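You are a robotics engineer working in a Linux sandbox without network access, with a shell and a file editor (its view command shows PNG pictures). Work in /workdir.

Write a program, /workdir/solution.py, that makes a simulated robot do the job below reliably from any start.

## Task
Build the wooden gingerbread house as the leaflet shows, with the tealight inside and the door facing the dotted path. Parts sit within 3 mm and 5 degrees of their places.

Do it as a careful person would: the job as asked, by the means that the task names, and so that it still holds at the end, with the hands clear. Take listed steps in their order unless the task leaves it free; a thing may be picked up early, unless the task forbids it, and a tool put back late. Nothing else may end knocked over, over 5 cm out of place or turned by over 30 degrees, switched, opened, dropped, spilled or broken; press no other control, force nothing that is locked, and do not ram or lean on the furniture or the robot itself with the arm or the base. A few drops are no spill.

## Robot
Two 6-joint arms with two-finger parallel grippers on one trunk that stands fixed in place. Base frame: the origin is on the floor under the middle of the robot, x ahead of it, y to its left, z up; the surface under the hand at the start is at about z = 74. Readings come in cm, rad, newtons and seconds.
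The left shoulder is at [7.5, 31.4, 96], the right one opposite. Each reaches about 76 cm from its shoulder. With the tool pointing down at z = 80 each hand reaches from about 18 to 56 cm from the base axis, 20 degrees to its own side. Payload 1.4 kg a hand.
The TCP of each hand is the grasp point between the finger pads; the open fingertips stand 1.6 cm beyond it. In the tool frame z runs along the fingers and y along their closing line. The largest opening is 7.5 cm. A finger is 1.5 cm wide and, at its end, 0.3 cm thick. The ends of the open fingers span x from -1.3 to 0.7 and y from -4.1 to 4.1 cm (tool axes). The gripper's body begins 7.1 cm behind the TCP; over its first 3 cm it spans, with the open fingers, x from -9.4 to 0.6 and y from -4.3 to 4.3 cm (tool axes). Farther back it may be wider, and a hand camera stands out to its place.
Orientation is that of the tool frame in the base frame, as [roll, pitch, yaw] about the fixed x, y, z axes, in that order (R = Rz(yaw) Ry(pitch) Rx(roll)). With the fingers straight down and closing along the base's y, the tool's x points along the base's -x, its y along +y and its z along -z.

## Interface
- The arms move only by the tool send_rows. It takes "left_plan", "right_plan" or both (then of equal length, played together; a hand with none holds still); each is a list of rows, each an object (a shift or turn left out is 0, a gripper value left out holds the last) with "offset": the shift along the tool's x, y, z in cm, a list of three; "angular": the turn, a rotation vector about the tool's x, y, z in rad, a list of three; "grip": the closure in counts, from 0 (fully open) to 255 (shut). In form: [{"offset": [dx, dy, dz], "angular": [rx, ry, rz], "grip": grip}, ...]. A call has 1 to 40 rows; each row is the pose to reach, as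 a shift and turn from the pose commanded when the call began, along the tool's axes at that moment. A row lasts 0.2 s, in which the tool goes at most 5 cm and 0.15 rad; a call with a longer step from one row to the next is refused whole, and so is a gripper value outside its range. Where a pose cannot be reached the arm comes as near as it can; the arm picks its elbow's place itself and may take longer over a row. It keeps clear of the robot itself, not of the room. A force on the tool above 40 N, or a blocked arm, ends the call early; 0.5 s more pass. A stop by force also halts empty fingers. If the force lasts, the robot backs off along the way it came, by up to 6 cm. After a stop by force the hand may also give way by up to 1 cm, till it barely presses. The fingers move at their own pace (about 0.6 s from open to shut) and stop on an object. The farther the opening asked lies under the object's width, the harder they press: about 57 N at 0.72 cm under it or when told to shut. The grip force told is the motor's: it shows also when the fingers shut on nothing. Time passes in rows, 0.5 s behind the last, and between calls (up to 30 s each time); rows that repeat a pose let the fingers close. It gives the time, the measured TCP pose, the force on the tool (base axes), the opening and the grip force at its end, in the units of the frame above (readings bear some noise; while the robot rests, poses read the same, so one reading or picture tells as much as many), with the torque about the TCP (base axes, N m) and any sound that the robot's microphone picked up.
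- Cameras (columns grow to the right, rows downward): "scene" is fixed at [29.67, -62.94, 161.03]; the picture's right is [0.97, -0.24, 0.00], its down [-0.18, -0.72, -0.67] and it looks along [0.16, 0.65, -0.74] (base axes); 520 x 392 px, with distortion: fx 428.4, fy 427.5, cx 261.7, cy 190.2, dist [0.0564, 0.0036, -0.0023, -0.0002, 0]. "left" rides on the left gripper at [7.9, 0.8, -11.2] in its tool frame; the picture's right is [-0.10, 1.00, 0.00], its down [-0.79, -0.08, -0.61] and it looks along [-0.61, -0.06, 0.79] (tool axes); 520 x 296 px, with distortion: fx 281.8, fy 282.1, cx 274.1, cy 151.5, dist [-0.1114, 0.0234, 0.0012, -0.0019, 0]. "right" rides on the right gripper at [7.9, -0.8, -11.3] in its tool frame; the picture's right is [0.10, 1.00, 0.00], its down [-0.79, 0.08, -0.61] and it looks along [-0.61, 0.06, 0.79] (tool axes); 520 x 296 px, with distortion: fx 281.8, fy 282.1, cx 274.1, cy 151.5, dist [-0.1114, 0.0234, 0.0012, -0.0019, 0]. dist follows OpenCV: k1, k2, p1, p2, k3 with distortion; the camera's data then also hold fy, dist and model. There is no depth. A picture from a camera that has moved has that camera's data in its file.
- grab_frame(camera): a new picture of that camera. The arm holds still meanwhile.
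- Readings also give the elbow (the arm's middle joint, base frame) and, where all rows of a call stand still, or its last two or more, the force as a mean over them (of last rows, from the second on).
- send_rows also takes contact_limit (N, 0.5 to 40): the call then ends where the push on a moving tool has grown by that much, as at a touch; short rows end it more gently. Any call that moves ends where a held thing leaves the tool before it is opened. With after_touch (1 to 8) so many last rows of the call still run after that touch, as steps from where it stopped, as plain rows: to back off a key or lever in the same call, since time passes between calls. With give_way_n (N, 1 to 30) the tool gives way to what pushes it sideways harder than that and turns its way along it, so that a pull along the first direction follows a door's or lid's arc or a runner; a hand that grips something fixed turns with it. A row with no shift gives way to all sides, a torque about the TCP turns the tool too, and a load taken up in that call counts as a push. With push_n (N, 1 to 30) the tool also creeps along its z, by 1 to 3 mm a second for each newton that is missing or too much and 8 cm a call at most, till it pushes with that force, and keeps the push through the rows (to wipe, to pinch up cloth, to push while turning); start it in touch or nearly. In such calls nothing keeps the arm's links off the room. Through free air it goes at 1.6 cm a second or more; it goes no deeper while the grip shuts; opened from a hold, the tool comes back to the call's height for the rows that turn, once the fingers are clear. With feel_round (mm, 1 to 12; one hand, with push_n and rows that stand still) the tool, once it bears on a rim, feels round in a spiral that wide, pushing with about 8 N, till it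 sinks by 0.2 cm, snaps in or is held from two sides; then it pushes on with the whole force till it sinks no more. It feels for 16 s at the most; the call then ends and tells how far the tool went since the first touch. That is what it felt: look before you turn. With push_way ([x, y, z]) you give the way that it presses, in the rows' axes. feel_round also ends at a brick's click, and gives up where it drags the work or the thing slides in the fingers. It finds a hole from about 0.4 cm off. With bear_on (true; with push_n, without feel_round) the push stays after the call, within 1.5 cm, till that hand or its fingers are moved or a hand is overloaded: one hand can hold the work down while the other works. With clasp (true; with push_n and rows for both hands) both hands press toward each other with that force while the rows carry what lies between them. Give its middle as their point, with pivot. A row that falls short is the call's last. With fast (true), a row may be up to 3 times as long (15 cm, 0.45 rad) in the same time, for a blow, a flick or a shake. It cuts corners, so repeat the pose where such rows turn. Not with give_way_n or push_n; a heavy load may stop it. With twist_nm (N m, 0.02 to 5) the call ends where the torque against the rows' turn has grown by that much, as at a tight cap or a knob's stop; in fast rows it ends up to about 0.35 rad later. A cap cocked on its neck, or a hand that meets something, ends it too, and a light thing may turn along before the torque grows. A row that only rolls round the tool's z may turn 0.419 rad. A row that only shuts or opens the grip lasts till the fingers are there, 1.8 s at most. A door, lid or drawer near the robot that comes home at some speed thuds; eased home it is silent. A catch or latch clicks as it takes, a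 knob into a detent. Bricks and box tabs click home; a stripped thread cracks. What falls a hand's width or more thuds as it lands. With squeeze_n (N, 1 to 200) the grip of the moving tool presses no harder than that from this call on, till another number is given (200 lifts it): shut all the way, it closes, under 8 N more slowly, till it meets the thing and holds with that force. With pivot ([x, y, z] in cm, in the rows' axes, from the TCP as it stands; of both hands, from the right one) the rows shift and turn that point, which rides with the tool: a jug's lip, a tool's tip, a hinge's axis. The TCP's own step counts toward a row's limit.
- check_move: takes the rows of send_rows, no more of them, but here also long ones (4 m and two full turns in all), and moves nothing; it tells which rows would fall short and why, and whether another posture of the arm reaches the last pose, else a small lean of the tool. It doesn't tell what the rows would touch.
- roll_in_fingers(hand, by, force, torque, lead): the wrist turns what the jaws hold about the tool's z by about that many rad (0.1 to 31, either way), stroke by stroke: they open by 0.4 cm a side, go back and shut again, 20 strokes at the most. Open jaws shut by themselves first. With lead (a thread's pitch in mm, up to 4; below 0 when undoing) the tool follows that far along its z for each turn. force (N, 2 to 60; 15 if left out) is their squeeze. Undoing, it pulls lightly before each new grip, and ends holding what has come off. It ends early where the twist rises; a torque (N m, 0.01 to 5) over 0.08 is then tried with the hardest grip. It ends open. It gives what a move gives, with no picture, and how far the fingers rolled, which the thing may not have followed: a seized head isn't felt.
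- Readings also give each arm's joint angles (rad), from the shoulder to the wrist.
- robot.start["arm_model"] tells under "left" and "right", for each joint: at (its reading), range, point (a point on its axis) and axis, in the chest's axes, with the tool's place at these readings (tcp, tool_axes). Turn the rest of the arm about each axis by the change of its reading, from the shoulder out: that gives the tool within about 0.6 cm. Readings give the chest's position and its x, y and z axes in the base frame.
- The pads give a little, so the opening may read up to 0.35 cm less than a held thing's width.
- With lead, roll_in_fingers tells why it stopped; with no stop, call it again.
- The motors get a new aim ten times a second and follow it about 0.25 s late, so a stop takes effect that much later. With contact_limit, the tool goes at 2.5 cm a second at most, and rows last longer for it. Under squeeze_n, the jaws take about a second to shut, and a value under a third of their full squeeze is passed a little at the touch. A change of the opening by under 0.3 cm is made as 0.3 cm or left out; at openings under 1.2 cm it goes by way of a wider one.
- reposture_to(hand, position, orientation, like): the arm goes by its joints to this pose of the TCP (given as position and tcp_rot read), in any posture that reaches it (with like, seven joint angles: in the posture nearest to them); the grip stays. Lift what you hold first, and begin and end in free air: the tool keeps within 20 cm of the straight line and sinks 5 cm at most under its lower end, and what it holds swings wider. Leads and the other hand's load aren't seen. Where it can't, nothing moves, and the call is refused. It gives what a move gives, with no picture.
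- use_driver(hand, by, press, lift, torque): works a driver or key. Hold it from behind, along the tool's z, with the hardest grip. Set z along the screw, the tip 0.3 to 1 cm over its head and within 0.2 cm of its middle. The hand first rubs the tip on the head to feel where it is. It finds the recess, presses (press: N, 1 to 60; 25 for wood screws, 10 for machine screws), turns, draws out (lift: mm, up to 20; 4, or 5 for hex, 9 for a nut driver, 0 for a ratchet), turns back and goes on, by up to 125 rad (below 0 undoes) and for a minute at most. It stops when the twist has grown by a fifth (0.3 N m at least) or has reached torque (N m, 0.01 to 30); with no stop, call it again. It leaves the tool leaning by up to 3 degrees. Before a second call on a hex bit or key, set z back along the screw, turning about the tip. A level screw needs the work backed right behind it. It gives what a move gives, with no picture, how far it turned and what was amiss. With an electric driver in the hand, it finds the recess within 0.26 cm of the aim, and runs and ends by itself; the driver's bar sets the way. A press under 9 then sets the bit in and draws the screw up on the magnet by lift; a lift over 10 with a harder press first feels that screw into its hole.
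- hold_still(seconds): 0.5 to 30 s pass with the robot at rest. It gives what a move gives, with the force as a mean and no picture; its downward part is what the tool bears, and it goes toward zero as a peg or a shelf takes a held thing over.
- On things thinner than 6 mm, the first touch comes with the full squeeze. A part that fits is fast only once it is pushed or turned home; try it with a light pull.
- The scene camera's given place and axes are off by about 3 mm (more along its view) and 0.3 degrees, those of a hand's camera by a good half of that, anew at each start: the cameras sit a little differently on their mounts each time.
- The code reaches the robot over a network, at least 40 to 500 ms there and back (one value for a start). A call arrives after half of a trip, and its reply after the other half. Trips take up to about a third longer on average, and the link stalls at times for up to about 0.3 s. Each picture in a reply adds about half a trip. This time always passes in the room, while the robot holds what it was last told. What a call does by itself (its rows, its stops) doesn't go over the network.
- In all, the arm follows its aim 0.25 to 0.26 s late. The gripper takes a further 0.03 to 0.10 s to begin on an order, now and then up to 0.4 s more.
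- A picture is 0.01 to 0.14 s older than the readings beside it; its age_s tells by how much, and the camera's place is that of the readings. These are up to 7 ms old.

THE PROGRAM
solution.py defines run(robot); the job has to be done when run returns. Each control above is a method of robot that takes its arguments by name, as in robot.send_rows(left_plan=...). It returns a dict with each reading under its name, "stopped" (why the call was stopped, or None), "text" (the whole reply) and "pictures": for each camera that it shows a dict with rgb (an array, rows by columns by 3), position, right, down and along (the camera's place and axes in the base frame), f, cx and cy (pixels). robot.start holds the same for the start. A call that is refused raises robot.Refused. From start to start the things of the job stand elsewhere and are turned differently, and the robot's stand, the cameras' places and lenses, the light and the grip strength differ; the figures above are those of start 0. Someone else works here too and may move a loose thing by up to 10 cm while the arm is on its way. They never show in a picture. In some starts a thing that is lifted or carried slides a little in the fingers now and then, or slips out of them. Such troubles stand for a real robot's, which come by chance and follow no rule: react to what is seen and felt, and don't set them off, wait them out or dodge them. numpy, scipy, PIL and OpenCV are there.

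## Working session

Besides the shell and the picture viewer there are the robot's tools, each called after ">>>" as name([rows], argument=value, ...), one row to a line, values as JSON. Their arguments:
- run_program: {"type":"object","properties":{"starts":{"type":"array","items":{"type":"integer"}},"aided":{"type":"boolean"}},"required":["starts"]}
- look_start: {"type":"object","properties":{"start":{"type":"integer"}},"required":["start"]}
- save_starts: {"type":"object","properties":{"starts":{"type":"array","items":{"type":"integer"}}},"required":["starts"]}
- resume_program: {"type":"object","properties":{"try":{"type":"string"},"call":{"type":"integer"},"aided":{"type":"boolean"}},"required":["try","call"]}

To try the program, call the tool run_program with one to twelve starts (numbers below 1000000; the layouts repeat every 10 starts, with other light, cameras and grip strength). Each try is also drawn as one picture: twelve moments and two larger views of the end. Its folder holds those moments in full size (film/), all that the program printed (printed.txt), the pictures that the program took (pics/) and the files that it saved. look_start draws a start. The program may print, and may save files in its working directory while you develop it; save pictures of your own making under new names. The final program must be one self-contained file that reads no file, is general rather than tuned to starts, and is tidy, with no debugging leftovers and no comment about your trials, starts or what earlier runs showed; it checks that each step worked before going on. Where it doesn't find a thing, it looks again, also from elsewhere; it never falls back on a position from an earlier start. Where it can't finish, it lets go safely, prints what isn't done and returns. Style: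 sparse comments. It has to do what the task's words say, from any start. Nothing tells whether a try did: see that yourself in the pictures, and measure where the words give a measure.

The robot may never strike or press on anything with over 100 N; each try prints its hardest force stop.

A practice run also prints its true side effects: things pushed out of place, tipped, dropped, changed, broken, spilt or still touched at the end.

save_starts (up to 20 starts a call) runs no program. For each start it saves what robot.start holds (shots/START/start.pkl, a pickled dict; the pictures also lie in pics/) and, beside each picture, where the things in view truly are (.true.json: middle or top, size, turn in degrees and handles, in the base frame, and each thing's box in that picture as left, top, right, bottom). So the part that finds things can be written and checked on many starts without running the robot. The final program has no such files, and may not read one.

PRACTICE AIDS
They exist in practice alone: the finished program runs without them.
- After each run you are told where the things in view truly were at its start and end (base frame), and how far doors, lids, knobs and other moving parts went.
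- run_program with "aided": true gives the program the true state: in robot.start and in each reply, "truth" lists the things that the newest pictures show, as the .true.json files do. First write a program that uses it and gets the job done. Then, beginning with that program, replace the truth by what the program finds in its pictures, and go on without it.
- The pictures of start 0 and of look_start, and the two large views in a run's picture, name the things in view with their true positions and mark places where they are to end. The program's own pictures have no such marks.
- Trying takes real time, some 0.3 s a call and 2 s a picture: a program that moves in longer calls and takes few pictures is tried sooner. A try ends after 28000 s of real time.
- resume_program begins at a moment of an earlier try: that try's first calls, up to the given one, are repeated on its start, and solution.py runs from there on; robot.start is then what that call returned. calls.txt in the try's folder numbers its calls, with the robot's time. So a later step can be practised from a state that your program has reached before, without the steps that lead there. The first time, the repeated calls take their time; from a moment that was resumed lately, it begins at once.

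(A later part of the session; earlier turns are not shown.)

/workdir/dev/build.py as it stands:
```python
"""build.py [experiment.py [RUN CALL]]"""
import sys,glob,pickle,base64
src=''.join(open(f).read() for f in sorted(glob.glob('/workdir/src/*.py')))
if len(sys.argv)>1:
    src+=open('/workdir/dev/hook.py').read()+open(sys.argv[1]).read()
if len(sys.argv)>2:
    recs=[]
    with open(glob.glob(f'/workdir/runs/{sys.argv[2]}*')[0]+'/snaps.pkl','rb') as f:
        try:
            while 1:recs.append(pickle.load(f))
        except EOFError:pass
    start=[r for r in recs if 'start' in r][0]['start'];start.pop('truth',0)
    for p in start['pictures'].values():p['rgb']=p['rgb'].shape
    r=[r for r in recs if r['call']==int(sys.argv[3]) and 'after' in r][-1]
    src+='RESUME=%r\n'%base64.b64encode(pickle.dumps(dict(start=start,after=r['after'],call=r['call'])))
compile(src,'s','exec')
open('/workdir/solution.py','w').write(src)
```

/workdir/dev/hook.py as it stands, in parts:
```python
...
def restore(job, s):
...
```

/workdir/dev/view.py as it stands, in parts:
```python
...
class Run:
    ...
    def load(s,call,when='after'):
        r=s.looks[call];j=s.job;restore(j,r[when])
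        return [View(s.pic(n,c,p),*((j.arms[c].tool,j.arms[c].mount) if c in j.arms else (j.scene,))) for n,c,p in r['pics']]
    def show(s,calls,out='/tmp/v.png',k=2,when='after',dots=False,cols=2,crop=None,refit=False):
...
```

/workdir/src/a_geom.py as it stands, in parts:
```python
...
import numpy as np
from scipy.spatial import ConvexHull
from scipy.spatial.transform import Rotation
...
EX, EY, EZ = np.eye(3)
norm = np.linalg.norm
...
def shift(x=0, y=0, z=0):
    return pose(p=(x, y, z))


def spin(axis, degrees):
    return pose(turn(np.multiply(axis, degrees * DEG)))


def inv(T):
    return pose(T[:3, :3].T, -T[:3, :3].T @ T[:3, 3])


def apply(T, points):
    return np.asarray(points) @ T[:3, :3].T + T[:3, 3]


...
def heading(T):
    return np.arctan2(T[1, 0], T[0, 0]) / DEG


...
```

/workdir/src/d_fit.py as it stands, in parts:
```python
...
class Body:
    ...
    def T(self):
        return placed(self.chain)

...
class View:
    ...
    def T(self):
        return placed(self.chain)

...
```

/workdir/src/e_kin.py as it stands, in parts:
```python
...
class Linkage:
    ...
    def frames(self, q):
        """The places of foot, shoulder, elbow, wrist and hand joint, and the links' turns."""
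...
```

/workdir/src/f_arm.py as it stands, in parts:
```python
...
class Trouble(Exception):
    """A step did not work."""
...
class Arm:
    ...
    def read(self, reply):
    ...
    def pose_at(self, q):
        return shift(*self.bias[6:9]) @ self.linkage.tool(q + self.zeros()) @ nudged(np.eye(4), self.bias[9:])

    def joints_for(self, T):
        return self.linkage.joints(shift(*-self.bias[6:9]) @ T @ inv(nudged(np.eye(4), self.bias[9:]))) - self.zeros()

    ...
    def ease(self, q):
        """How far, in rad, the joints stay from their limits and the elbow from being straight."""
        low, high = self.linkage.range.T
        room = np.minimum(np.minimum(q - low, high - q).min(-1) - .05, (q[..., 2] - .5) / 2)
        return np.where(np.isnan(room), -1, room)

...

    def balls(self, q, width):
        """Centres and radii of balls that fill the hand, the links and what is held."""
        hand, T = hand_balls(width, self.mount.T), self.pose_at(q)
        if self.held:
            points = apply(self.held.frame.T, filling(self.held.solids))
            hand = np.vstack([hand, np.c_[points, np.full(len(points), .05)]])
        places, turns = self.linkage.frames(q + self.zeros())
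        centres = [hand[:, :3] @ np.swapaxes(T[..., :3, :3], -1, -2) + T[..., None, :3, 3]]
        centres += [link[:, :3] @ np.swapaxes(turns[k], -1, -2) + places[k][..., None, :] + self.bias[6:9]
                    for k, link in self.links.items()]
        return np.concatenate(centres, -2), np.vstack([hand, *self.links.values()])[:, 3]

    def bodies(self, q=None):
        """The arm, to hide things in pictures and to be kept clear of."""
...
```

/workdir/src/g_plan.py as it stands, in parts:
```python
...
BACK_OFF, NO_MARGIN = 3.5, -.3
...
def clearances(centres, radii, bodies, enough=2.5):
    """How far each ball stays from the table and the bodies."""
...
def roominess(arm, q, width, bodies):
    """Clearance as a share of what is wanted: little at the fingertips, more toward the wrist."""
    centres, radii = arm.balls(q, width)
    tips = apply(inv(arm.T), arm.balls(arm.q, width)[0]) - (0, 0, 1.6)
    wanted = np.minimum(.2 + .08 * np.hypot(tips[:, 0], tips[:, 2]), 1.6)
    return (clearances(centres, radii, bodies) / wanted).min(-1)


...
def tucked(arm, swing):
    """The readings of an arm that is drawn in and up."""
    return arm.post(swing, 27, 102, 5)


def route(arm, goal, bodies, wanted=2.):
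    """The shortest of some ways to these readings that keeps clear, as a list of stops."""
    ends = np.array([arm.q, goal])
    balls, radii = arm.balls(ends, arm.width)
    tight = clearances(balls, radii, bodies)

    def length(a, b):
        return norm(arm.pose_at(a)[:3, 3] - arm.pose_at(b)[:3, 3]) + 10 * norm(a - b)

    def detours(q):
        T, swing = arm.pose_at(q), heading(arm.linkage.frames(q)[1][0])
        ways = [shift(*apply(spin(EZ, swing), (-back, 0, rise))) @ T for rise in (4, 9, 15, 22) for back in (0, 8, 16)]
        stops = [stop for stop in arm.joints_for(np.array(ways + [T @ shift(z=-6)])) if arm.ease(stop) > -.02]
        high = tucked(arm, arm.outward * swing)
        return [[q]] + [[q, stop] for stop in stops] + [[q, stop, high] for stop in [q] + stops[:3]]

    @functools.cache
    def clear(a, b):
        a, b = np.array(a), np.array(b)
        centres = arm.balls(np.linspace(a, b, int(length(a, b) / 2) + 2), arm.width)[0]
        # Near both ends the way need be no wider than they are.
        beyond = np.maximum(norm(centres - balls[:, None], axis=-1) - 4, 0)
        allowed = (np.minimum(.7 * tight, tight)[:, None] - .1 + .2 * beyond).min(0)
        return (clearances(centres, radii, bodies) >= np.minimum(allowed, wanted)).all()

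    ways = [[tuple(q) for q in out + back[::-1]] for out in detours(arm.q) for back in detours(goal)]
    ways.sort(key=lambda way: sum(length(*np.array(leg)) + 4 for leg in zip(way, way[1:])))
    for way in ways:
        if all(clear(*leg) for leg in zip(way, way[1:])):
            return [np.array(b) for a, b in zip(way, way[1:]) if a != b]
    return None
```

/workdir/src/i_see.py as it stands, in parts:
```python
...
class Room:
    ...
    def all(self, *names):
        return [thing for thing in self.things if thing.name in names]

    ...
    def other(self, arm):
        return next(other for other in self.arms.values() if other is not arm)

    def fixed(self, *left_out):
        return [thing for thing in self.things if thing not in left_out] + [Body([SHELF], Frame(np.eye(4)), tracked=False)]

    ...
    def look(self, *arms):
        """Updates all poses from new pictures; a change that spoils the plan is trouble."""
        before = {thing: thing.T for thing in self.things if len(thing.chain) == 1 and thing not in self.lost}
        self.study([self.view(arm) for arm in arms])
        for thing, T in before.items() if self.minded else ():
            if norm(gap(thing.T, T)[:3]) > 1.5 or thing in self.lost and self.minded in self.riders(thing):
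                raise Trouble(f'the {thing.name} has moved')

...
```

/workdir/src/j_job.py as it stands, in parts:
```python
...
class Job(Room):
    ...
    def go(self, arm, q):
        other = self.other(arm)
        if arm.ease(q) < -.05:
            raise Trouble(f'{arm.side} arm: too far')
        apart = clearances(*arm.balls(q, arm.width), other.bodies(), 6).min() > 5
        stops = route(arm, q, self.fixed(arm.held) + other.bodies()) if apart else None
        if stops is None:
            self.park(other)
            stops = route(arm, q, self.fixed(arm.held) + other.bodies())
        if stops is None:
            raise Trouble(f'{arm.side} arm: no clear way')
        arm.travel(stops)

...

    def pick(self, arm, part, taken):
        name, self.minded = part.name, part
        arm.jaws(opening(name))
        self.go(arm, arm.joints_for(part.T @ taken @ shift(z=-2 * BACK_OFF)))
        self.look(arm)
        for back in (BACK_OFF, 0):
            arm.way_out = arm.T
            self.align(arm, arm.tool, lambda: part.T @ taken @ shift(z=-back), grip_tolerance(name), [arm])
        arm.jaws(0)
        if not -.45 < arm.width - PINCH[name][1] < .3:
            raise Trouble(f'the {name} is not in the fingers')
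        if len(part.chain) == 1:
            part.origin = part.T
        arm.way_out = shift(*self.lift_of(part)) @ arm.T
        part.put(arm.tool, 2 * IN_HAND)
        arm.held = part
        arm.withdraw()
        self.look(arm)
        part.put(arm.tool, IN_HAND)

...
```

```bash
cd /workdir && python - <<'EOF'
p='/workdir/src/f_arm.py';s=open(p).read()
s=s.replace('''    def balls(self, q, width):''','''    def balls(self, q, width, laden=True):''').replace("        if self.held:\n            points","        if self.held and laden:\n            points")
open(p,'w').write(s)
p='/workdir/src/g_plan.py';s=open(p).read()
s=s.replace("centres, radii = arm.balls(q, width)\n    tips = apply(inv(arm.T), arm.balls(arm.q, width)[0])","centres, radii = arm.balls(q, width, laden=False)\n    tips = apply(inv(arm.T), arm.balls(arm.q, width, laden=False)[0])")
open(p,'w').write(s)
EOF
grep -A22 'PUT BACK' /tmp/fake1/log.txt | cut -c1-170; cat > /tmp/t.py <<'EOF'
from my.dev import *
from dev.view import Run,restore
R=Run('/tmp/fake1');r=[r for r in R.recs if r['kind']=='state' and r['call']==38][0];job=R.job;restore(job,r['after'])
arm=job.arms['right'];print(arm.T,arm.q,arm.ease(arm.q))
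for b in job.fixed()+job.other(arm).bodies(): print(getattr(b,'name','-'),'%.1f'%clearances(*arm.balls(arm.q,arm.width),[b]).min(),end='; ')
print(job.other(arm).T)
EOF
python /tmp/t.py 2>&1 | tail -20 || true; PYTHONPATH=. python /tmp/t.py
```

```text
   48 c28   !PUT BACK tealight
   48 c29     travel left 1 to [ 25.15  49.11 102.04] qerr [ 0  0 -2 -1  0  0]
   49 c30     travel right 2 to [35.17 15.62 78.35] qerr [ 6  0 -1  0  0  0]
   49 c31     look r ba:292/292 ho:167/167 ro:119/119 te:160/160 la:117/117 fi:178/178 fi:62/62 ri:65/65 si:229/229 si:74/74 do:229/229 | r[0.09 0.09 -0.15 -0.2 -0.1 -0.1
   49 c32       slide [-0.98 0.17 -1.22 -0.3 -0.0 -0.2] -> [-0.03 0.03 -0.00 -0.0 -0.0 0.1] F [-0.2, 0.0, 0.5] w 3.65
   50 c33     look r ba:281/281 ho:153/153 ro:114/114 te:164/164 la:95/95 fi:145/145 si:232/232 do:224/224 | r[-0.11 -0.08 0.09 0.2 0.0 0.2] | held[-0.00 0.00 0.00 0.0 -0
   50 c33       align [0.15 -0.11 0.04 0.1 -0.0 -0.3] ok
   50 c34       slide [-0.56 0.00 -0.56 0.0 0.0 0.0] -> [-0.02 0.03 -0.01 -0.0 -0.0 0.0] F [-0.2, 0.0, 0.5] w 3.65
   51 c35     look r ba:281/281 ho:136/136 ro:110/110 te:168/168 la:96/96 fi:143/143 si:241/241 do:217/217 | r[-0.02 -0.01 0.02 0.0 -0.0 0.0] | held[0.00 -0.00 -0.00 -0.0
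   51 c36     jaws right 5.35 -> 5.352941176470589 0.0
   51 c37       slide [0.00 -0.00 3.50 0.0 0.0 0.0] -> [-0.02 0.03 -0.01 -0.0 -0.0 0.0] F [-0.2, 0.0, 0.5] w 5.352941176470589
   51 c38     look r ba:253/253 ho:139/139 ro:145/145 te:101/144 la:78/78 fi:111/111 fi:119/119 ri:49/49 ch:52/52 si:204/204 si:50/50 do:127/127 | r[0.11 0.08 -0.12 -0.2 
   51 c38   !TROUBLE this grip does not bring the tealight to its place
   52 c38   PICK right tealight [35.77 15.34 74.  ] tool z [ 0.57  0.42 -0.71]
   52 c38     jaws right 5.35 -> 5.352941176470589 0.0
   52 c38   !TROUBLE right arm: no clear way
   53 c38   PICK right tealight [35.77 15.34 74.  ] tool z [ 0.57  0.42 -0.71]
   53 c38     jaws right 5.35 -> 5.352941176470589 0.0
   54 c38   !TROUBLE right arm: no clear way
   54 c38   PICK right tealight [35.77 15.34 74.  ] tool z [ 0.57  0.42 -0.71]
   54 c38     jaws right 5.35 -> 5.352941176470589 0.0
   55 c38   !TROUBLE right arm: no clear way
   55 c38   PICK right tealight [35.77 15.34 74.  ] tool z [ 0.57  0.42 -0.71]
[[-0.7   0.15  0.7  32.77]
 [ 0.11  0.99 -0.11 15.99]
 [-0.71  0.   -0.71 78.59]
 [ 0.    0.    0.    1.  ]] [1.2  1.06 1.08 0.79 2.34 1.28] 0.28769954961123767
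base 2.5; holder 2.5; roof panel 2.5; roof panel 2.5; tealight 1.5; lamp post 2.5; fir 2.5; fir 2.5; ridge bar 2.5; chimney 2.5; side wall 2.5; side wall 2.5; door gable 2.5; window gable 2.5; - 1.0; - 2.5; - 2.5; - 2.5; - 2.5; - 2.5; - 2.5; [[ -0.71  -0.71   0.06  25.15]
 [ -0.7    0.71   0.06  49.11]
 [ -0.09  -0.    -1.   102.04]
 [  0.     0.     0.     1.  ]]Traceback (most recent call last):
  File "/tmp/t.py", line 1, in <module>
    from my.dev import *
  File "/workdir/my/dev.py", line 3, in <module>
    for f in sorted(glob.glob('/workdir/src/*.py')): exec(compile(open(f).read(),f,'exec'))
                                                     ~~~~^^^^^^^^^^^^^^^^^^^^^^^^^^^^^^^^^^
  File "/workdir/src/a_geom.py", line 5, in <module>
    import cv2
ModuleNotFoundError: No module named 'cv2'
```

```bash
cd /workdir && cat >> /tmp/t.py <<'EOF'
B=job.fixed()+job.other(arm).bodies();print(arm.held,arm.width)
for goal in (arm.joints_for(arm.T@shift(z=-3.5)),arm.joints_for(shift(z=9)@arm.T),tucked(arm,45)):
    c,r=arm.balls(np.linspace(arm.q,goal,12),arm.width);cl=clearances(c,r,B);k=cl.min(0).argmin();print(k,len(r),r[k],c[0,k],cl[:,k]);print(route(arm,goal,B))
EOF
cat > /tmp/run.sh <<'EOF'
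#!/bin/bash
cd /workdir; export OMP_NUM_THREADS=1 OPENBLAS_NUM_THREADS=1; python -c "import sys;sys.argv=sys.argv[1:];exec(open(sys.argv[0]).read())" "$@"
EOF
chmod +x /tmp/run.sh; /tmp/run.sh /tmp/t.py | tail -7
```

```text
None 5.352941176470589
20 135 1.9 [18.09 17.46 81.12] [ 0.98  0.75  0.53  0.3   0.08 -0.14 -0.37 -0.59 -0.82 -1.04 -1.27 -1.49]
[array([1.25, 1.02, 1.06, 0.9 , 2.35, 1.35])]
20 135 1.9 [18.09 17.46 81.12] [ 0.98  0.17 -0.25 -0.24 -0.22 -0.22 -0.22 -0.22 -0.23 -0.25 -0.28 -0.31]
None
20 135 1.9 [18.09 17.46 81.12] [0.98 2.5  2.5  2.5  2.5  2.5  2.5  2.5  2.5  2.5  2.5  2.5 ]
None
```

```bash
cd /workdir && python - <<'EOF'
p='/workdir/src/g_plan.py';s=open(p).read()
a=s.index('def route(')
s=s[:a]+'''def route(arm, goal, bodies, wanted=2.):
    """The shortest clear way to these readings through some likely stops, or None."""
    ends = np.array([arm.q, goal])
    balls, radii = arm.balls(ends, arm.width)
    tight = clearances(balls, radii, bodies)

    def clear(path):
        centres = arm.balls(path, arm.width)[0]
        # Near both ends the way need be no wider than they are.
        beyond = np.maximum(norm(centres - balls[:, None], axis=-1) - 4, 0)
        allowed = (np.minimum(.7 * tight, tight)[:, None] - .1 + .2 * beyond).min(0)
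        return (clearances(centres, radii, bodies) >= np.minimum(allowed, wanted)).all(-1)

    stops, rng = [], np.random.default_rng(0)
    for q in ends:
        T, swing = arm.pose_at(q), heading(arm.linkage.frames(q)[1][0])
        near = [shift(*apply(spin(EZ, swing), (ahead, 0, rise))) @ T for rise in (4, 9, 15, 22) for ahead in (0, -8, 4)]
        stops += [*arm.joints_for(np.array(near + [T @ shift(z=-6)])), tucked(arm, arm.outward * swing)]
        stops += list(q + rng.normal(size=(12, 6)) * .2)
    stops = np.array(stops)[arm.ease(np.array(stops)) > -.02]
    stops = np.vstack([ends, stops[clear(stops)]])
    tips = arm.pose_at(stops)[:, :3, 3]
    costs = norm(tips[:, None] - tips, axis=2) + 10 * norm(stops[:, None] - stops, axis=2) + 4

    @functools.cache
    def passable(a, b):
        return clear(np.linspace(stops[a], stops[b], int(costs[a, b] / 2))).all()

    for _ in range(400):
        way, onward = [0], dijkstra(costs, indices=1, return_predecessors=True)[1]
        while way[-1] != 1:
            if onward[way[-1]] < 0:
                return None
            way.append(onward[way[-1]])
        blocked = next((leg for leg in zip(way, way[1:]) if not passable(*leg)), None)
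        if blocked is None:
            return list(stops[way[1:]])
        costs[blocked] = costs[blocked[::-1]] = 0
    return None
'''
open(p,'w').write(s)
p='/workdir/src/a_geom.py';s=open(p).read()
s=s.replace("from scipy.spatial import ConvexHull","from scipy.sparse.csgraph import dijkstra\nfrom scipy.spatial import ConvexHull")
open(p,'w').write(s)
p='/workdir/src/j_job.py';s=open(p).read()
s=s.replace('''        self.go(arm, arm.joints_for(part.T @ taken @ shift(z=-2 * BACK_OFF)))
        self.look(arm)
''','''        self.go(arm, self.stand_off(arm, part.T @ taken))
        self.look(arm)
''')
s=s.replace('''    def pick(self, arm, part, taken):''','''    def stand_off(self, arm, tool):
        steps = (3.5, 0), (2.5, 2), (0, 4), (1.5, 0), (0, 2), (0, 0)
        q = arm.joints_for(np.array([shift(z=rise) @ tool @ shift(z=-BACK_OFF - back) for back, rise in steps]))
        q = q[arm.ease(q) >= min(0, arm.ease(q[-1]))]
        return q[np.minimum(clearances(*arm.balls(q, arm.width), self.fixed()).min(-1), 1.3).argmax()]

    def pick(self, arm, part, taken):''')
s=s.replace('''        if arm.ease(q) < -.05:
            raise Trouble(f'{arm.side} arm: too far')
        apart = clearances(*arm.balls(q, arm.width), other.bodies(), 6).min() > 5
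''','''        if arm.ease(q) < -.05 or clearances(*arm.balls(q, arm.width), self.fixed(arm.held)).min() < 0:
            raise Trouble(f'{arm.side} arm: cannot get there')
        apart = clearances(*arm.balls(q, arm.width), other.bodies(), 6).min() > 5
''')
open(p,'w').write(s)
EOF
export OMP_NUM_THREADS=1 OPENBLAS_NUM_THREADS=1; /tmp/run.sh /tmp/t.py | tail -3; python dev/build.py dev/e0.py && (timeout 560 python dev/fake.py 1 > /tmp/a.txt 2>&1 &) ; timeout 560 python dev/fake.py 7; sleep 10; cat /tmp/a.txt; grep -h '!\|RELAY\|END' /tmp/fake7/log.txt /tmp/fake1/log.txt | cut -c1-150 | head -70
```

```text
[array([0.91, 1.01, 0.79, 0.86, 2.13, 1.33]), array([1.2 , 0.96, 0.9 , 1.06, 2.34, 1.28])]
20 135 1.9 [18.09 17.46 81.12] [0.98 2.5  2.5  2.5  2.5  2.5  2.5  2.5  2.5  2.5  2.5  2.5 ]
[array([-0.75, -0.02,  1.28,  1.13,  1.68,  0.21]), array([-0.79,  0.1 ,  1.55,  1.41,  1.58,  0.01])]
Stopped: the window gable does not sit right. Not in place: window gable, door gable, roof panel, roof panel, ridge bar, chimney, lamp post, fir, fir
7 te 0.12 si 0.19 si 0.37 wi 0.41 do 33.46 ro 17.02 ro 28.92 ri 25.19 ch 37.93 fi 14.85 fi 18.81 la 25.03
    6 c6      !found base [52.23  1.27] -> [51.54  0.98] -90.6
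   89 c165  !TROUBLE the window gable does not sit right
  101 c205  !TROUBLE the window gable does not sit right
  114 c255  !TROUBLE the window gable does not sit right
  126 c295  !TROUBLE the window gable does not sit right
  138 c335  !TROUBLE the window gable does not sit right
  148 c371  !TROUBLE the window gable does not sit right
  160 c407  !TROUBLE the window gable does not sit right
  160 c411  END
    7 c6      !found base [54.91  2.97] -> [55.46  1.85] -97.3
   89 c152  !TROUBLE the window gable does not sit right
  125 c269  !TROUBLE the roof panel does not sit right
  147 c319  !TROUBLE the roof panel does not sit right
```

```bash
cd /workdir && grep -B22 -m1 'TROUBLE' /tmp/fake7/log.txt | cut -c1-230; sed -i "s/\*((j.arms\[c\].tool,j.arms\[c\].mount) if c in j.arms else (j.scene,))/j.arms[c].tool,j.arms[c].mount/" dev/view.py; cat /tmp/a.txt; grep 'sits' /tmp/fake1/log.txt
```

```text
   83 c146    look l+r ba:300/300 ro:313/313 la:72/72 fi:48/48 ri:200/200 ch:144/144 si:237/237 si:60/60 wi:569/569 | l[-0.05 0.12 0.03 -0.3 -0.1 -0.1] r[0.03 -0.01 -0.02 0.0 0.0 0.0] | held[0.00 -0.00 0.00 -0.0 -0.0 -0.1]
   83 c146      part [-0.21 0.08 6.37 0.1 0.1 0.2]
   83 c146      align [-0.21 0.08 0.02 0.1 0.1 0.2] 
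   84 c149    look l+r ba:305/305 ro:311/311 la:70/70 fi:49/49 ri:202/202 ch:142/142 si:234/234 si:60/60 wi:566/566 | l[-0.02 0.03 0.01 -0.1 -0.0 -0.0] r[0.02 -0.00 -0.01 0.0 0.0 0.0] | held[0.00 0.00 -0.00 -0.0 0.0 0.0]
   84 c149      part [-0.03 0.00 6.33 -0.1 -0.2 -0.1]
   84 c149      align [-0.03 0.00 -0.02 -0.1 -0.2 -0.1] ok
   84 c150      slide [-0.75 0.07 -0.72 0.2 0.1 -0.1] -> [0.00 -0.01 -0.00 0.0 0.0 0.0] F [0.3, -0.3, 0.5] w 0.48
   85 c152    look l+r ba:299/299 ro:315/315 la:73/73 fi:48/48 ri:201/201 ch:144/144 si:223/223 si:60/60 wi:583/583 | l[0.03 -0.11 -0.04 0.3 0.1 0.1] r[-0.02 0.01 0.01 0.0 -0.0 -0.0] | held[-0.00 -0.00 -0.00 -0.1 0.0 0.2]
   85 c152      part [0.20 -0.08 5.30 -0.2 -0.1 -0.2]
   85 c153      slide [-1.39 -0.17 -1.45 0.2 0.2 0.0] -> [-0.00 0.01 0.00 -0.0 -0.0 -0.0] F [0.3, -0.3, 0.5] w 0.48
   86 c155    look l+r ba:306/306 ro:314/314 la:72/72 fi:48/48 ri:318/318 ch:146/146 si:215/215 si:60/60 wi:564/564 | l[-0.04 0.11 0.03 -0.2 -0.1 -0.1] r[0.02 -0.01 -0.01 0.0 0.0 0.0] | held[0.00 -0.00 0.00 0.1 -0.0 -0.1]
   86 c155      part [-0.21 0.09 3.31 0.2 0.1 0.2]
   86 c156      slide [-1.45 0.18 -1.38 -0.3 -0.2 -0.1] -> [0.00 -0.01 -0.00 0.0 0.0 0.0] F [0.3, -0.3, 0.5] w 0.48
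   87 c158    look l+r ba:369/369 ro:312/312 la:73/73 fi:48/48 ri:419/419 ch:140/140 si:223/223 si:61/61 wi:491/491 | l[0.07 -0.17 -0.07 0.2 0.1 0.1] r[-0.03 0.01 0.02 -0.0 -0.0 -0.0] | held[-0.00 0.01 0.00 0.0 0.0 0.1]
   87 c158      part [0.28 -0.15 1.30 -0.1 -0.1 -0.3]
   87 c159      slide [-0.97 -0.25 -1.16 0.3 0.1 0.1] -> [-0.01 0.01 0.00 -0.0 -0.0 -0.0] F [0.3, -0.3, 0.5] w 0.48
   88 c161    look l+r ba:413/413 ro:312/312 la:72/72 fi:48/48 ri:441/441 ch:141/141 si:252/252 si:102/102 wi:427/427 | l[-0.07 0.16 0.07 -0.2 -0.1 -0.1] r[0.04 -0.00 -0.02 0.0 0.0 0.0] | held[0.00 -0.00 0.00 0.0 -0.0 -0.0]
   88 c161      part [-0.31 0.17 -0.19 0.1 0.0 0.4]
   88 c162    jaws left 2.18 -> 2.176470588235294 0.0
   88 c163      slide [-0.00 0.00 3.50 0.0 0.0 0.0] -> [0.00 -0.01 -0.01 0.0 0.0 0.0] F [0.3, -0.3, 0.5] w 2.176470588235294
   89 c165    look l+r ba:386/386 ro:311/311 la:71/71 fi:48/48 ri:447/447 ch:137/137 si:230/230 si:82/82 wi:445/445 | l[0.07 -0.15 -0.05 0.2 0.1 0.1] r[-0.03 0.00 0.01 -0.0 -0.0 -0.0]
   89 c165      sits [-0.31 0.17 -0.19 -0.0 -0.0 0.4] 
   89 c165  !TROUBLE the window gable does not sit right
   50 c44       sits [0.02 0.04 -0.12 0.1 -0.1 0.0] ok
   63 c80       sits [0.01 -0.01 -0.19 -0.0 -0.0 0.0] ok
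   76 c114      sits [0.01 -0.00 -0.19 0.0 -0.0 0.0] ok
   89 c152      sits [0.35 -0.13 -0.19 -0.1 -0.1 -0.4] 
   99 c188      sits [0.00 -0.00 -0.20 -0.1 -0.0 0.0] ok
  111 c227      sits [0.28 -0.13 -0.19 0.0 -0.1 -0.3] ok
  125 c269      sits [0.20 -0.09 -0.25 -0.8 -0.0 1.2] 
  147 c319      sits [0.16 -0.11 -0.26 -0.8 -0.0 0.7] 
  170 c369      sits [0.15 -0.12 -0.26 -0.7 -0.0 0.6] 
```

```bash
cd /workdir && pkill -f fake.py; python dev/build.py dev/e0.py
```

```text
(no output)
```

>>> run_program(starts=[110,111,112,113,114,115,116,117,118,119])

```text
start 110: the program ran to its end; ended at 7 s after 4 calls; force stops 0; side effects: none; picture: runs/016_start110/film.png
truly, at the start (base frame, cm): snowy house base middle [57.7, 2.3, 77.8], turned -84.0 degrees; door gable middle [59.1, 37.8, 81.0], turned -82.0 degrees; window gable middle [60.6, 26.3, 81.0], turned -82.0 degrees; side wall middle [54.3, 37.2, 77.9], turned -82.0 degrees; side wall middle [55.8, 25.7, 77.9], turned -82.0 degrees; roof panel middle [51.6, -17.4, 75.2], turned -88.0 degrees; roof panel middle [51.2, -29.5, 75.2], turned -91.0 degrees; ridge bar middle [67.7, -18.0, 75.2], turned -12.0 degrees; chimney middle [62.7, -34.8, 75.6], turned -100.0 degrees; battery tealight middle [42.5, 11.2, 75.8], turned -111.0 degrees; wooden fir middle [36.4, 19.5, 77.1], turned -61.0 degrees; wooden fir middle [44.5, 29.1, 77.1], turned -108.0 degrees; striped lamp post middle [49.1, 35.8, 77.1], turned -84.0 degrees
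truly, at the end (base frame, cm): snowy house base middle [57.7, 2.3, 77.8], turned -84.0 degrees; door gable middle [59.1, 37.8, 81.0], turned -82.0 degrees; window gable middle [60.6, 26.3, 81.0], turned -82.0 degrees; side wall middle [54.3, 37.2, 77.9], turned -82.0 degrees; side wall middle [55.8, 25.7, 77.9], turned -82.0 degrees; roof panel middle [51.6, -17.4, 75.2], turned -88.0 degrees; roof panel middle [51.2, -29.5, 75.2], turned -91.0 degrees; ridge bar middle [67.7, -18.0, 75.2], turned -12.0 degrees; chimney middle [62.7, -34.8, 75.6], turned -100.0 degrees; battery tealight middle [42.5, 11.2, 75.8], turned -111.0 degrees; wooden fir middle [36.4, 19.5, 77.1], turned -61.0 degrees; wooden fir middle [44.5, 29.1, 77.1], turned -108.0 degrees; striped lamp post middle [49.1, 35.8, 77.1], turned -84.0 degrees; slotted wall holder middle [57.5, 31.8, 75.1], turned -82.0 degrees
crash

start 111: the program ran to its end; ended at 11 s after 5 calls; force stops 0; side effects: none; picture: runs/016_start111/film.png
truly, at the start (base frame, cm): snowy house base middle [52.3, 2.9, 77.8], turned -96.0 degrees; door gable middle [58.1, 33.5, 81.0], turned -90.0 degrees; window gable middle [58.0, 21.9, 81.0], turned -90.0 degrees; side wall middle [53.3, 33.6, 77.9], turned -90.0 degrees; side wall middle [53.2, 22.0, 77.9], turned -90.0 degrees; roof panel middle [50.8, -14.7, 75.2], turned -93.0 degrees; roof panel middle [42.7, -31.0, 75.2], turned -110.0 degrees; ridge bar middle [63.0, -18.5, 75.2], turned 3.0 degrees; chimney middle [56.5, -30.3, 75.6], turned -103.0 degrees; battery tealight middle [36.0, 15.1, 75.8], turned -97.0 degrees; wooden fir middle [38.9, 21.1, 77.1], turned -107.0 degrees; wooden fir middle [36.9, 30.1, 77.1], turned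 -119.0 degrees; striped lamp post middle [47.2, 35.9, 77.1], turned -85.0 degrees; slotted wall holder middle [55.6, 27.7, 75.1], turned -90.0 degrees
truly, at the end (base frame, cm): snowy house base middle [52.3, 2.9, 77.8], turned -96.0 degrees; door gable middle [58.1, 33.5, 81.0], turned -90.0 degrees; window gable middle [58.0, 21.9, 81.0], turned -90.0 degrees; side wall middle [53.3, 33.6, 77.9], turned -90.0 degrees; side wall middle [53.2, 22.0, 77.9], turned -90.0 degrees; roof panel middle [50.8, -14.7, 75.2], turned -93.0 degrees; roof panel middle [42.7, -31.0, 75.2], turned -110.0 degrees; ridge bar middle [63.0, -18.5, 75.2], turned 3.0 degrees; chimney middle [56.5, -30.3, 75.6], turned -103.0 degrees; battery tealight middle [36.0, 15.1, 75.8], turned -97.0 degrees; wooden fir middle [38.9, 21.1, 77.1], turned -107.0 degrees; wooden fir middle [36.9, 30.1, 77.1], turned -119.0 degrees; striped lamp post middle [47.2, 35.9, 77.1], turned -85.0 degrees; slotted wall holder middle [55.6, 27.7, 75.1], turned -90.0 degrees
crash

start 112: the program ran to its end; ended at 7 s after 4 calls; force stops 0; side effects: none; picture: runs/016_start112/film.png
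truly, at the start (base frame, cm): snowy house base middle [49.2, 2.3, 77.8], turned -100.0 degrees; door gable middle [59.1, 33.8, 81.0], turned -80.0 degrees; window gable middle [61.2, 22.4, 81.0], turned -80.0 degrees; side wall middle [54.4, 33.0, 77.9], turned -80.0 degrees; side wall middle [56.5, 21.6, 77.9], turned -80.0 degrees; roof panel middle [45.3, -15.3, 75.2], turned -91.0 degrees; roof panel middle [45.9, -31.0, 75.2], turned -79.0 degrees; ridge bar middle [59.2, -18.1, 75.2], turned -22.0 degrees; chimney middle [71.6, -30.7, 75.6], turned -102.0 degrees; battery tealight middle [47.0, 17.5, 75.8], turned -90.0 degrees; wooden fir middle [43.5, 23.9, 77.1], turned -68.0 degrees; wooden fir middle [43.1, 30.4, 77.1], turned -84.0 degrees; striped lamp post middle [47.7, 36.3, 77.1], turned -67.0 degrees; slotted wall holder middle [57.8, 27.7, 75.1], turned -80.0 degrees
truly, at the end (base frame, cm): snowy house base middle [49.2, 2.3, 77.8], turned -100.0 degrees; door gable middle [59.1, 33.8, 81.0], turned -80.0 degrees; window gable middle [61.2, 22.4, 81.0], turned -80.0 degrees; side wall middle [54.4, 33.0, 77.9], turned -80.0 degrees; side wall middle [56.5, 21.6, 77.9], turned -80.0 degrees; roof panel middle [45.3, -15.3, 75.2], turned -91.0 degrees; roof panel middle [45.9, -31.0, 75.2], turned -79.0 degrees; ridge bar middle [59.2, -18.1, 75.2], turned -22.0 degrees; chimney middle [71.6, -30.7, 75.6], turned -102.0 degrees; battery tealight middle [47.0, 17.5, 75.8], turned -90.0 degrees; wooden fir middle [43.5, 23.9, 77.1], turned -68.0 degrees; wooden fir middle [43.1, 30.4, 77.1], turned -84.0 degrees; striped lamp post middle [47.7, 36.3, 77.1], turned -67.0 degrees; slotted wall holder middle [57.8, 27.7, 75.1], turned -80.0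 degrees
crash

start 113: the program ran to its end; ended at 7 s after 4 calls; force stops 0; side effects: none; picture: runs/016_start113/film.png
truly, at the start (base frame, cm): snowy house base middle [50.6, 2.1, 77.8], turned -86.0 degrees; door gable middle [63.8, 31.9, 81.0], turned -93.0 degrees; window gable middle [63.2, 20.3, 81.0], turned -93.0 degrees; side wall middle [59.0, 32.1, 77.9], turned -93.0 degrees; side wall middle [58.4, 20.5, 77.9], turned -93.0 degrees; roof panel middle [47.3, -16.4, 75.2], turned -84.0 degrees; roof panel middle [47.0, -31.9, 75.2], turned -81.0 degrees; ridge bar middle [67.1, -14.1, 75.2], turned 16.0 degrees; chimney middle [57.7, -33.7, 75.6], turned -82.0 degrees; battery tealight middle [35.6, 12.3, 75.8], turned -95.0 degrees; wooden fir middle [37.5, 22.6, 77.1], turned -112.0 degrees; wooden fir middle [36.4, 29.9, 77.1], turned -114.0 degrees; striped lamp post middle [49.9, 39.3, 77.1], turned -108.0 degrees
truly, at the end (base frame, cm): snowy house base middle [50.6, 2.1, 77.8], turned -86.0 degrees; door gable middle [63.8, 31.9, 81.0], turned -93.0 degrees; window gable middle [63.2, 20.3, 81.0], turned -93.0 degrees; side wall middle [59.0, 32.1, 77.9], turned -93.0 degrees; side wall middle [58.4, 20.5, 77.9], turned -93.0 degrees; roof panel middle [47.3, -16.4, 75.2], turned -84.0 degrees; roof panel middle [47.0, -31.9, 75.2], turned -81.0 degrees; ridge bar middle [67.1, -14.1, 75.2], turned 16.0 degrees; chimney middle [57.7, -33.7, 75.6], turned -82.0 degrees; battery tealight middle [35.6, 12.3, 75.8], turned -95.0 degrees; wooden fir middle [37.5, 22.6, 77.1], turned -112.0 degrees; wooden fir middle [36.4, 29.9, 77.1], turned -114.0 degrees; striped lamp post middle [49.9, 39.3, 77.1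], turned -108.0 degrees; slotted wall holder middle [61.1, 26.2, 75.1], turned -93.0 degrees
crash

start 114: the program ran to its end; ended at 7 s after 4 calls; force stops 0; side effects: none; picture: runs/016_start114/film.png
truly, at the start (base frame, cm): snowy house base middle [57.1, 3.1, 77.8], turned -85.0 degrees; door gable middle [59.7, 34.1, 81.0], turned -80.0 degrees; window gable middle [61.8, 22.7, 81.0], turned -80.0 degrees; side wall middle [55.0, 33.2, 77.9], turned -80.0 degrees; side wall middle [57.1, 21.8, 77.9], turned -80.0 degrees; roof panel middle [44.3, -17.3, 75.2], turned -93.0 degrees; roof panel middle [45.6, -31.8, 75.2], turned -70.0 degrees; ridge bar middle [65.2, -17.6, 75.2], turned -15.0 degrees; chimney middle [73.3, -18.6, 75.6], turned -84.0 degrees; battery tealight middle [44.4, 18.8, 75.8], turned -110.0 degrees; wooden fir middle [35.1, 18.6, 77.1], turned -126.0 degrees; wooden fir middle [38.4, 26.6, 77.1], turned -71.0 degrees; striped lamp post middle [48.3, 41.3, 77.1], turned -101.0 degrees; slotted wall holder middle [58.4, 28.0, 75.1], turned -80.0 degrees
truly, at the end (base frame, cm): snowy house base middle [57.1, 3.1, 77.8], turned -85.0 degrees; door gable middle [59.7, 34.1, 81.0], turned -80.0 degrees; window gable middle [61.8, 22.7, 81.0], turned -80.0 degrees; side wall middle [55.0, 33.2, 77.9], turned -80.0 degrees; side wall middle [57.1, 21.8, 77.9], turned -80.0 degrees; roof panel middle [44.3, -17.3, 75.2], turned -93.0 degrees; roof panel middle [45.6, -31.8, 75.2], turned -70.0 degrees; ridge bar middle [65.2, -17.6, 75.2], turned -15.0 degrees; chimney middle [73.3, -18.6, 75.6], turned -84.0 degrees; battery tealight middle [44.4, 18.8, 75.8], turned -110.0 degrees; wooden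 fir middle [35.1, 18.6, 77.1], turned -126.0 degrees; wooden fir middle [38.4, 26.6, 77.1], turned -71.0 degrees; striped lamp post middle [48.3, 41.3, 77.1], turned -101.0 degrees; slotted wall holder middle [58.4, 28.0, 75.1], turned -80.0 degrees
crash

start 115: the program ran to its end; ended at 6 s after 4 calls; force stops 0; side effects: none; picture: runs/016_start115/film.png
truly, at the start (base frame, cm): snowy house base middle [50.4, 3.5, 77.8], turned -92.0 degrees; door gable middle [63.1, 33.5, 81.0], turned -82.0 degrees; window gable middle [64.7, 22.0, 81.0], turned -82.0 degrees; side wall middle [58.3, 32.9, 77.9], turned -82.0 degrees; side wall middle [59.9, 21.4, 77.9], turned -82.0 degrees; roof panel middle [44.0, -14.6, 75.2], turned -89.0 degrees; roof panel middle [40.3, -27.1, 75.2], turned -87.0 degrees; ridge bar middle [61.5, -17.3, 75.2], turned -38.0 degrees; chimney middle [65.0, -33.6, 75.6], turned -63.0 degrees; battery tealight middle [45.2, 17.7, 75.8], turned -84.0 degrees; wooden fir middle [49.0, 23.5, 77.1], turned -59.0 degrees; wooden fir middle [35.5, 26.7, 77.1], turned -113.0 degrees; striped lamp post middle [47.9, 28.9, 77.1], turned -69.0 degrees
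truly, at the end (base frame, cm): snowy house base middle [50.4, 3.5, 77.8], turned -92.0 degrees; door gable middle [63.1, 33.5, 81.0], turned -82.0 degrees; window gable middle [64.7, 22.0, 81.0], turned -82.0 degrees; side wall middle [58.3, 32.9, 77.9], turned -82.0 degrees; side wall middle [59.9, 21.4, 77.9], turned -82.0 degrees; roof panel middle [44.0, -14.6, 75.2], turned -89.0 degrees; roof panel middle [40.3, -27.1, 75.2], turned -87.0 degrees; ridge bar middle [61.5, -17.3, 75.2], turned -38.0 degrees; chimney middle [65.0, -33.6, 75.6], turned -63.0 degrees; battery tealight middle [45.2, 17.7, 75.8], turned -84.0 degrees; wooden fir middle [49.0, 23.5, 77.1], turned -59.0 degrees; wooden fir middle [35.5, 26.7, 77.1], turned -113.0 degrees; striped lamp post middle [47.9, 28.9, 77.1], turned -69.0 degrees; slotted wall holder middle [61.5, 27.4, 75.1], turned -82.0 degrees
crash

start 116: the program ran to its end; ended at 6 s after 4 calls; force stops 0; side effects: none; picture: runs/016_start116/film.png
truly, at the start (base frame, cm): snowy house base middle [54.8, 3.3, 77.8], turned -90.0 degrees; door gable middle [60.4, 34.4, 81.0], turned -85.0 degrees; window gable middle [61.4, 22.9, 81.0], turned -85.0 degrees; side wall middle [55.6, 34.0, 77.9], turned -85.0 degrees; side wall middle [56.6, 22.4, 77.9], turned -85.0 degrees; roof panel middle [45.7, -15.5, 75.2], turned -71.0 degrees; roof panel middle [43.4, -29.5, 75.2], turned -99.0 degrees; ridge bar middle [63.4, -20.0, 75.2], turned 12.0 degrees; chimney middle [73.3, -25.9, 75.6], turned -58.0 degrees; battery tealight middle [38.3, 11.2, 75.8], turned -59.0 degrees; wooden fir middle [40.2, 19.3, 77.1], turned -96.0 degrees; wooden fir middle [40.5, 32.8, 77.1], turned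 -110.0 degrees; striped lamp post middle [47.3, 29.3, 77.1], turned -117.0 degrees
truly, at the end (base frame, cm): snowy house base middle [54.8, 3.3, 77.8], turned -90.0 degrees; door gable middle [60.4, 34.4, 81.0], turned -85.0 degrees; window gable middle [61.4, 22.9, 81.0], turned -85.0 degrees; side wall middle [55.6, 34.0, 77.9], turned -85.0 degrees; side wall middle [56.6, 22.4, 77.9], turned -85.0 degrees; roof panel middle [45.7, -15.5, 75.2], turned -71.0 degrees; roof panel middle [43.4, -29.5, 75.2], turned -99.0 degrees; ridge bar middle [63.4, -20.0, 75.2], turned 12.0 degrees; chimney middle [73.3, -25.9, 75.6], turned -58.0 degrees; battery tealight middle [38.3, 11.2, 75.8], turned -59.0 degrees; wooden fir middle [40.2, 19.3, 77.1], turned -96.0 degrees; wooden fir middle [40.5, 32.8, 77.1], turned -110.0 degrees; striped lamp post middle [47.3, 29.3, 77.1], turned -117.0 degrees; slotted wall holder middle [58.5, 28.4, 75.1], turned -85.0 degrees
crash

start 117: the program ran to its end; ended at 5 s after 4 calls; force stops 0; side effects: none; picture: runs/016_start117/film.png
truly, at the start (base frame, cm): snowy house base middle [49.0, 0.3, 77.8], turned -91.0 degrees; door gable middle [60.8, 30.7, 81.0], turned -98.0 degrees; window gable middle [59.2, 19.2, 81.0], turned -98.0 degrees; side wall middle [56.1, 31.4, 77.9], turned -98.0 degrees; side wall middle [54.5, 19.9, 77.9], turned -98.0 degrees; roof panel middle [47.8, -17.0, 75.2], turned -95.0 degrees; roof panel middle [44.9, -29.8, 75.2], turned -95.0 degrees; ridge bar middle [63.0, -18.6, 75.2], turned -14.0 degrees; chimney middle [71.7, -29.1, 75.6], turned -73.0 degrees; battery tealight middle [45.6, 14.9, 75.8], turned -112.0 degrees; wooden fir middle [40.4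, 22.2, 77.1], turned -53.0 degrees; wooden fir middle [47.7, 25.4, 77.1], turned -65.0 degrees; striped lamp post middle [37.5, 28.2, 77.1], turned -89.0 degrees; slotted wall holder middle [57.6, 25.3, 75.1], turned -98.0 degrees
truly, at the end (base frame, cm): snowy house base middle [49.0, 0.3, 77.8], turned -91.0 degrees; door gable middle [60.8, 30.7, 81.0], turned -98.0 degrees; window gable middle [59.2, 19.2, 81.0], turned -98.0 degrees; side wall middle [56.1, 31.4, 77.9], turned -98.0 degrees; side wall middle [54.5, 19.9, 77.9], turned -98.0 degrees; roof panel middle [47.8, -17.0, 75.2], turned -95.0 degrees; roof panel middle [44.9, -29.8, 75.2], turned -95.0 degrees; ridge bar middle [63.0, -18.6, 75.2], turned -14.0 degrees; chimney middle [71.7, -29.1, 75.6], turned -73.0 degrees; battery tealight middle [45.6, 14.9, 75.8], turned -112.0 degrees; wooden fir middle [40.4, 22.2, 77.1], turned -53.0 degrees; wooden fir middle [47.7, 25.4, 77.1], turned -65.0 degrees; striped lamp post middle [37.5, 28.2, 77.1], turned -89.0 degrees; slotted wall holder middle [57.6, 25.3, 75.1], turned -98.0 degrees
crash

start 118: the program ran to its end; ended at 6 s after 4 calls; force stops 0; side effects: none; picture: runs/016_start118/film.png
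truly, at the start (base frame, cm): snowy house base middle [49.3, 12.8, 77.8], turned -85.0 degrees; door gable middle [60.4, 43.9, 81.0], turned -68.0 degrees; window gable middle [64.8, 33.2, 81.0], turned -68.0 degrees; side wall middle [55.9, 42.1, 77.9], turned -68.0 degrees; side wall middle [60.4, 31.4, 77.9], turned -68.0 degrees; roof panel middle [46.3, -7.2, 75.2], turned -84.0 degrees; roof panel middle [50.1, -22.0, 75.2], turned -72.0 degrees; ridge bar middle [63.3, -6.4, 75.2], turned -13.0 degrees; chimney middle [64.5, -19.8, 75.6], turned -93.0 degrees; battery tealight middle [48.0, 29.2, 75.8], turned -120.0 degrees; wooden fir middle [39.5, 27.4, 77.1], turned -95.0 degrees; wooden fir middle [42.4, 38.7, 77.1], turned -58.0 degrees; striped lamp post middle [47.7, 42.6, 77.1], turned -54.0 degrees; slotted wall holder middle [60.4, 37.7, 75.1], turned -68.0 degrees
truly, at the end (base frame, cm): snowy house base middle [49.3, 12.8, 77.8], turned -85.0 degrees; door gable middle [60.4, 43.9, 81.0], turned -68.0 degrees; window gable middle [64.8, 33.2, 81.0], turned -68.0 degrees; side wall middle [55.9, 42.1, 77.9], turned -68.0 degrees; side wall middle [60.4, 31.4, 77.9], turned -68.0 degrees; roof panel middle [46.3, -7.2, 75.2], turned -84.0 degrees; roof panel middle [50.1, -22.0, 75.2], turned -72.0 degrees; ridge bar middle [63.3, -6.4, 75.2], turned -13.0 degrees; chimney middle [64.5, -19.8, 75.6], turned -93.0 degrees; battery tealight middle [48.0, 29.2, 75.8], turned -120.0 degrees; wooden fir middle [39.5, 27.4, 77.1], turned -95.0 degrees; wooden fir middle [42.4, 38.7, 77.1], turned -58.0 degrees; striped lamp post middle [47.7, 42.6, 77.1], turned -54.0 degrees; slotted wall holder middle [60.4, 37.7, 75.1], turned -68.0 degrees
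crash

start 119: the program ran to its end; ended at 8 s after 4 calls; force stops 0; side effects: none; picture: runs/016_start119/film.png
truly, at the start (base frame, cm): snowy house base middle [57.6, 2.3, 77.8], turned -100.0 degrees; door gable middle [61.1, 33.4, 81.0], turned -102.0 degrees; window gable middle [58.7, 22.1, 81.0], turned -102.0 degrees; side wall middle [56.4, 34.4, 77.9], turned -102.0 degrees; side wall middle [54.0, 23.1, 77.9], turned -102.0 degrees; roof panel middle [50.4, -16.6, 75.2], turned -100.0 degrees; roof panel middle [42.3, -30.3, 75.2], turned -89.0 degrees; ridge bar middle [61.8, -18.5, 75.2], turned -10.0 degrees; chimney middle [54.3, -30.1, 75.6], turned -79.0 degrees; battery tealight middle [43.1, 18.4, 75.8], turned -104.0 degrees; wooden fir middle [40.3, 24.7, 77.1], turned -83.0 degrees; wooden fir middle [42.0, 29.9, 77.1], turned -93.0 degrees; striped lamp post middle [46.1, 34.9, 77.1], turned -123.0 degrees
truly, at the end (base frame, cm): snowy house base middle [57.6, 2.3, 77.8], turned -100.0 degrees; door gable middle [61.1, 33.4, 81.0], turned -102.0 degrees; window gable middle [58.7, 22.1, 81.0], turned -102.0 degrees; side wall middle [56.4, 34.4, 77.9], turned -102.0 degrees; side wall middle [54.0, 23.1, 77.9], turned -102.0 degrees; roof panel middle [50.4, -16.6, 75.2], turned -100.0 degrees; roof panel middle [42.3, -30.3, 75.2], turned -89.0 degrees; ridge bar middle [61.8, -18.5, 75.2], turned -10.0 degrees; chimney middle [54.3, -30.1, 75.6], turned -79.0 degrees; battery tealight middle [43.1, 18.4, 75.8], turned -104.0 degrees; wooden fir middle [40.3, 24.7, 77.1], turned -83.0 degrees; wooden fir middle [42.0, 29.9, 77.1], turned -93.0 degrees; striped lamp post middle [46.1, 34.9, 77.1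], turned -123.0 degrees; slotted wall holder middle [57.5, 28.2, 75.1], turned -102.0 degrees
crash
```

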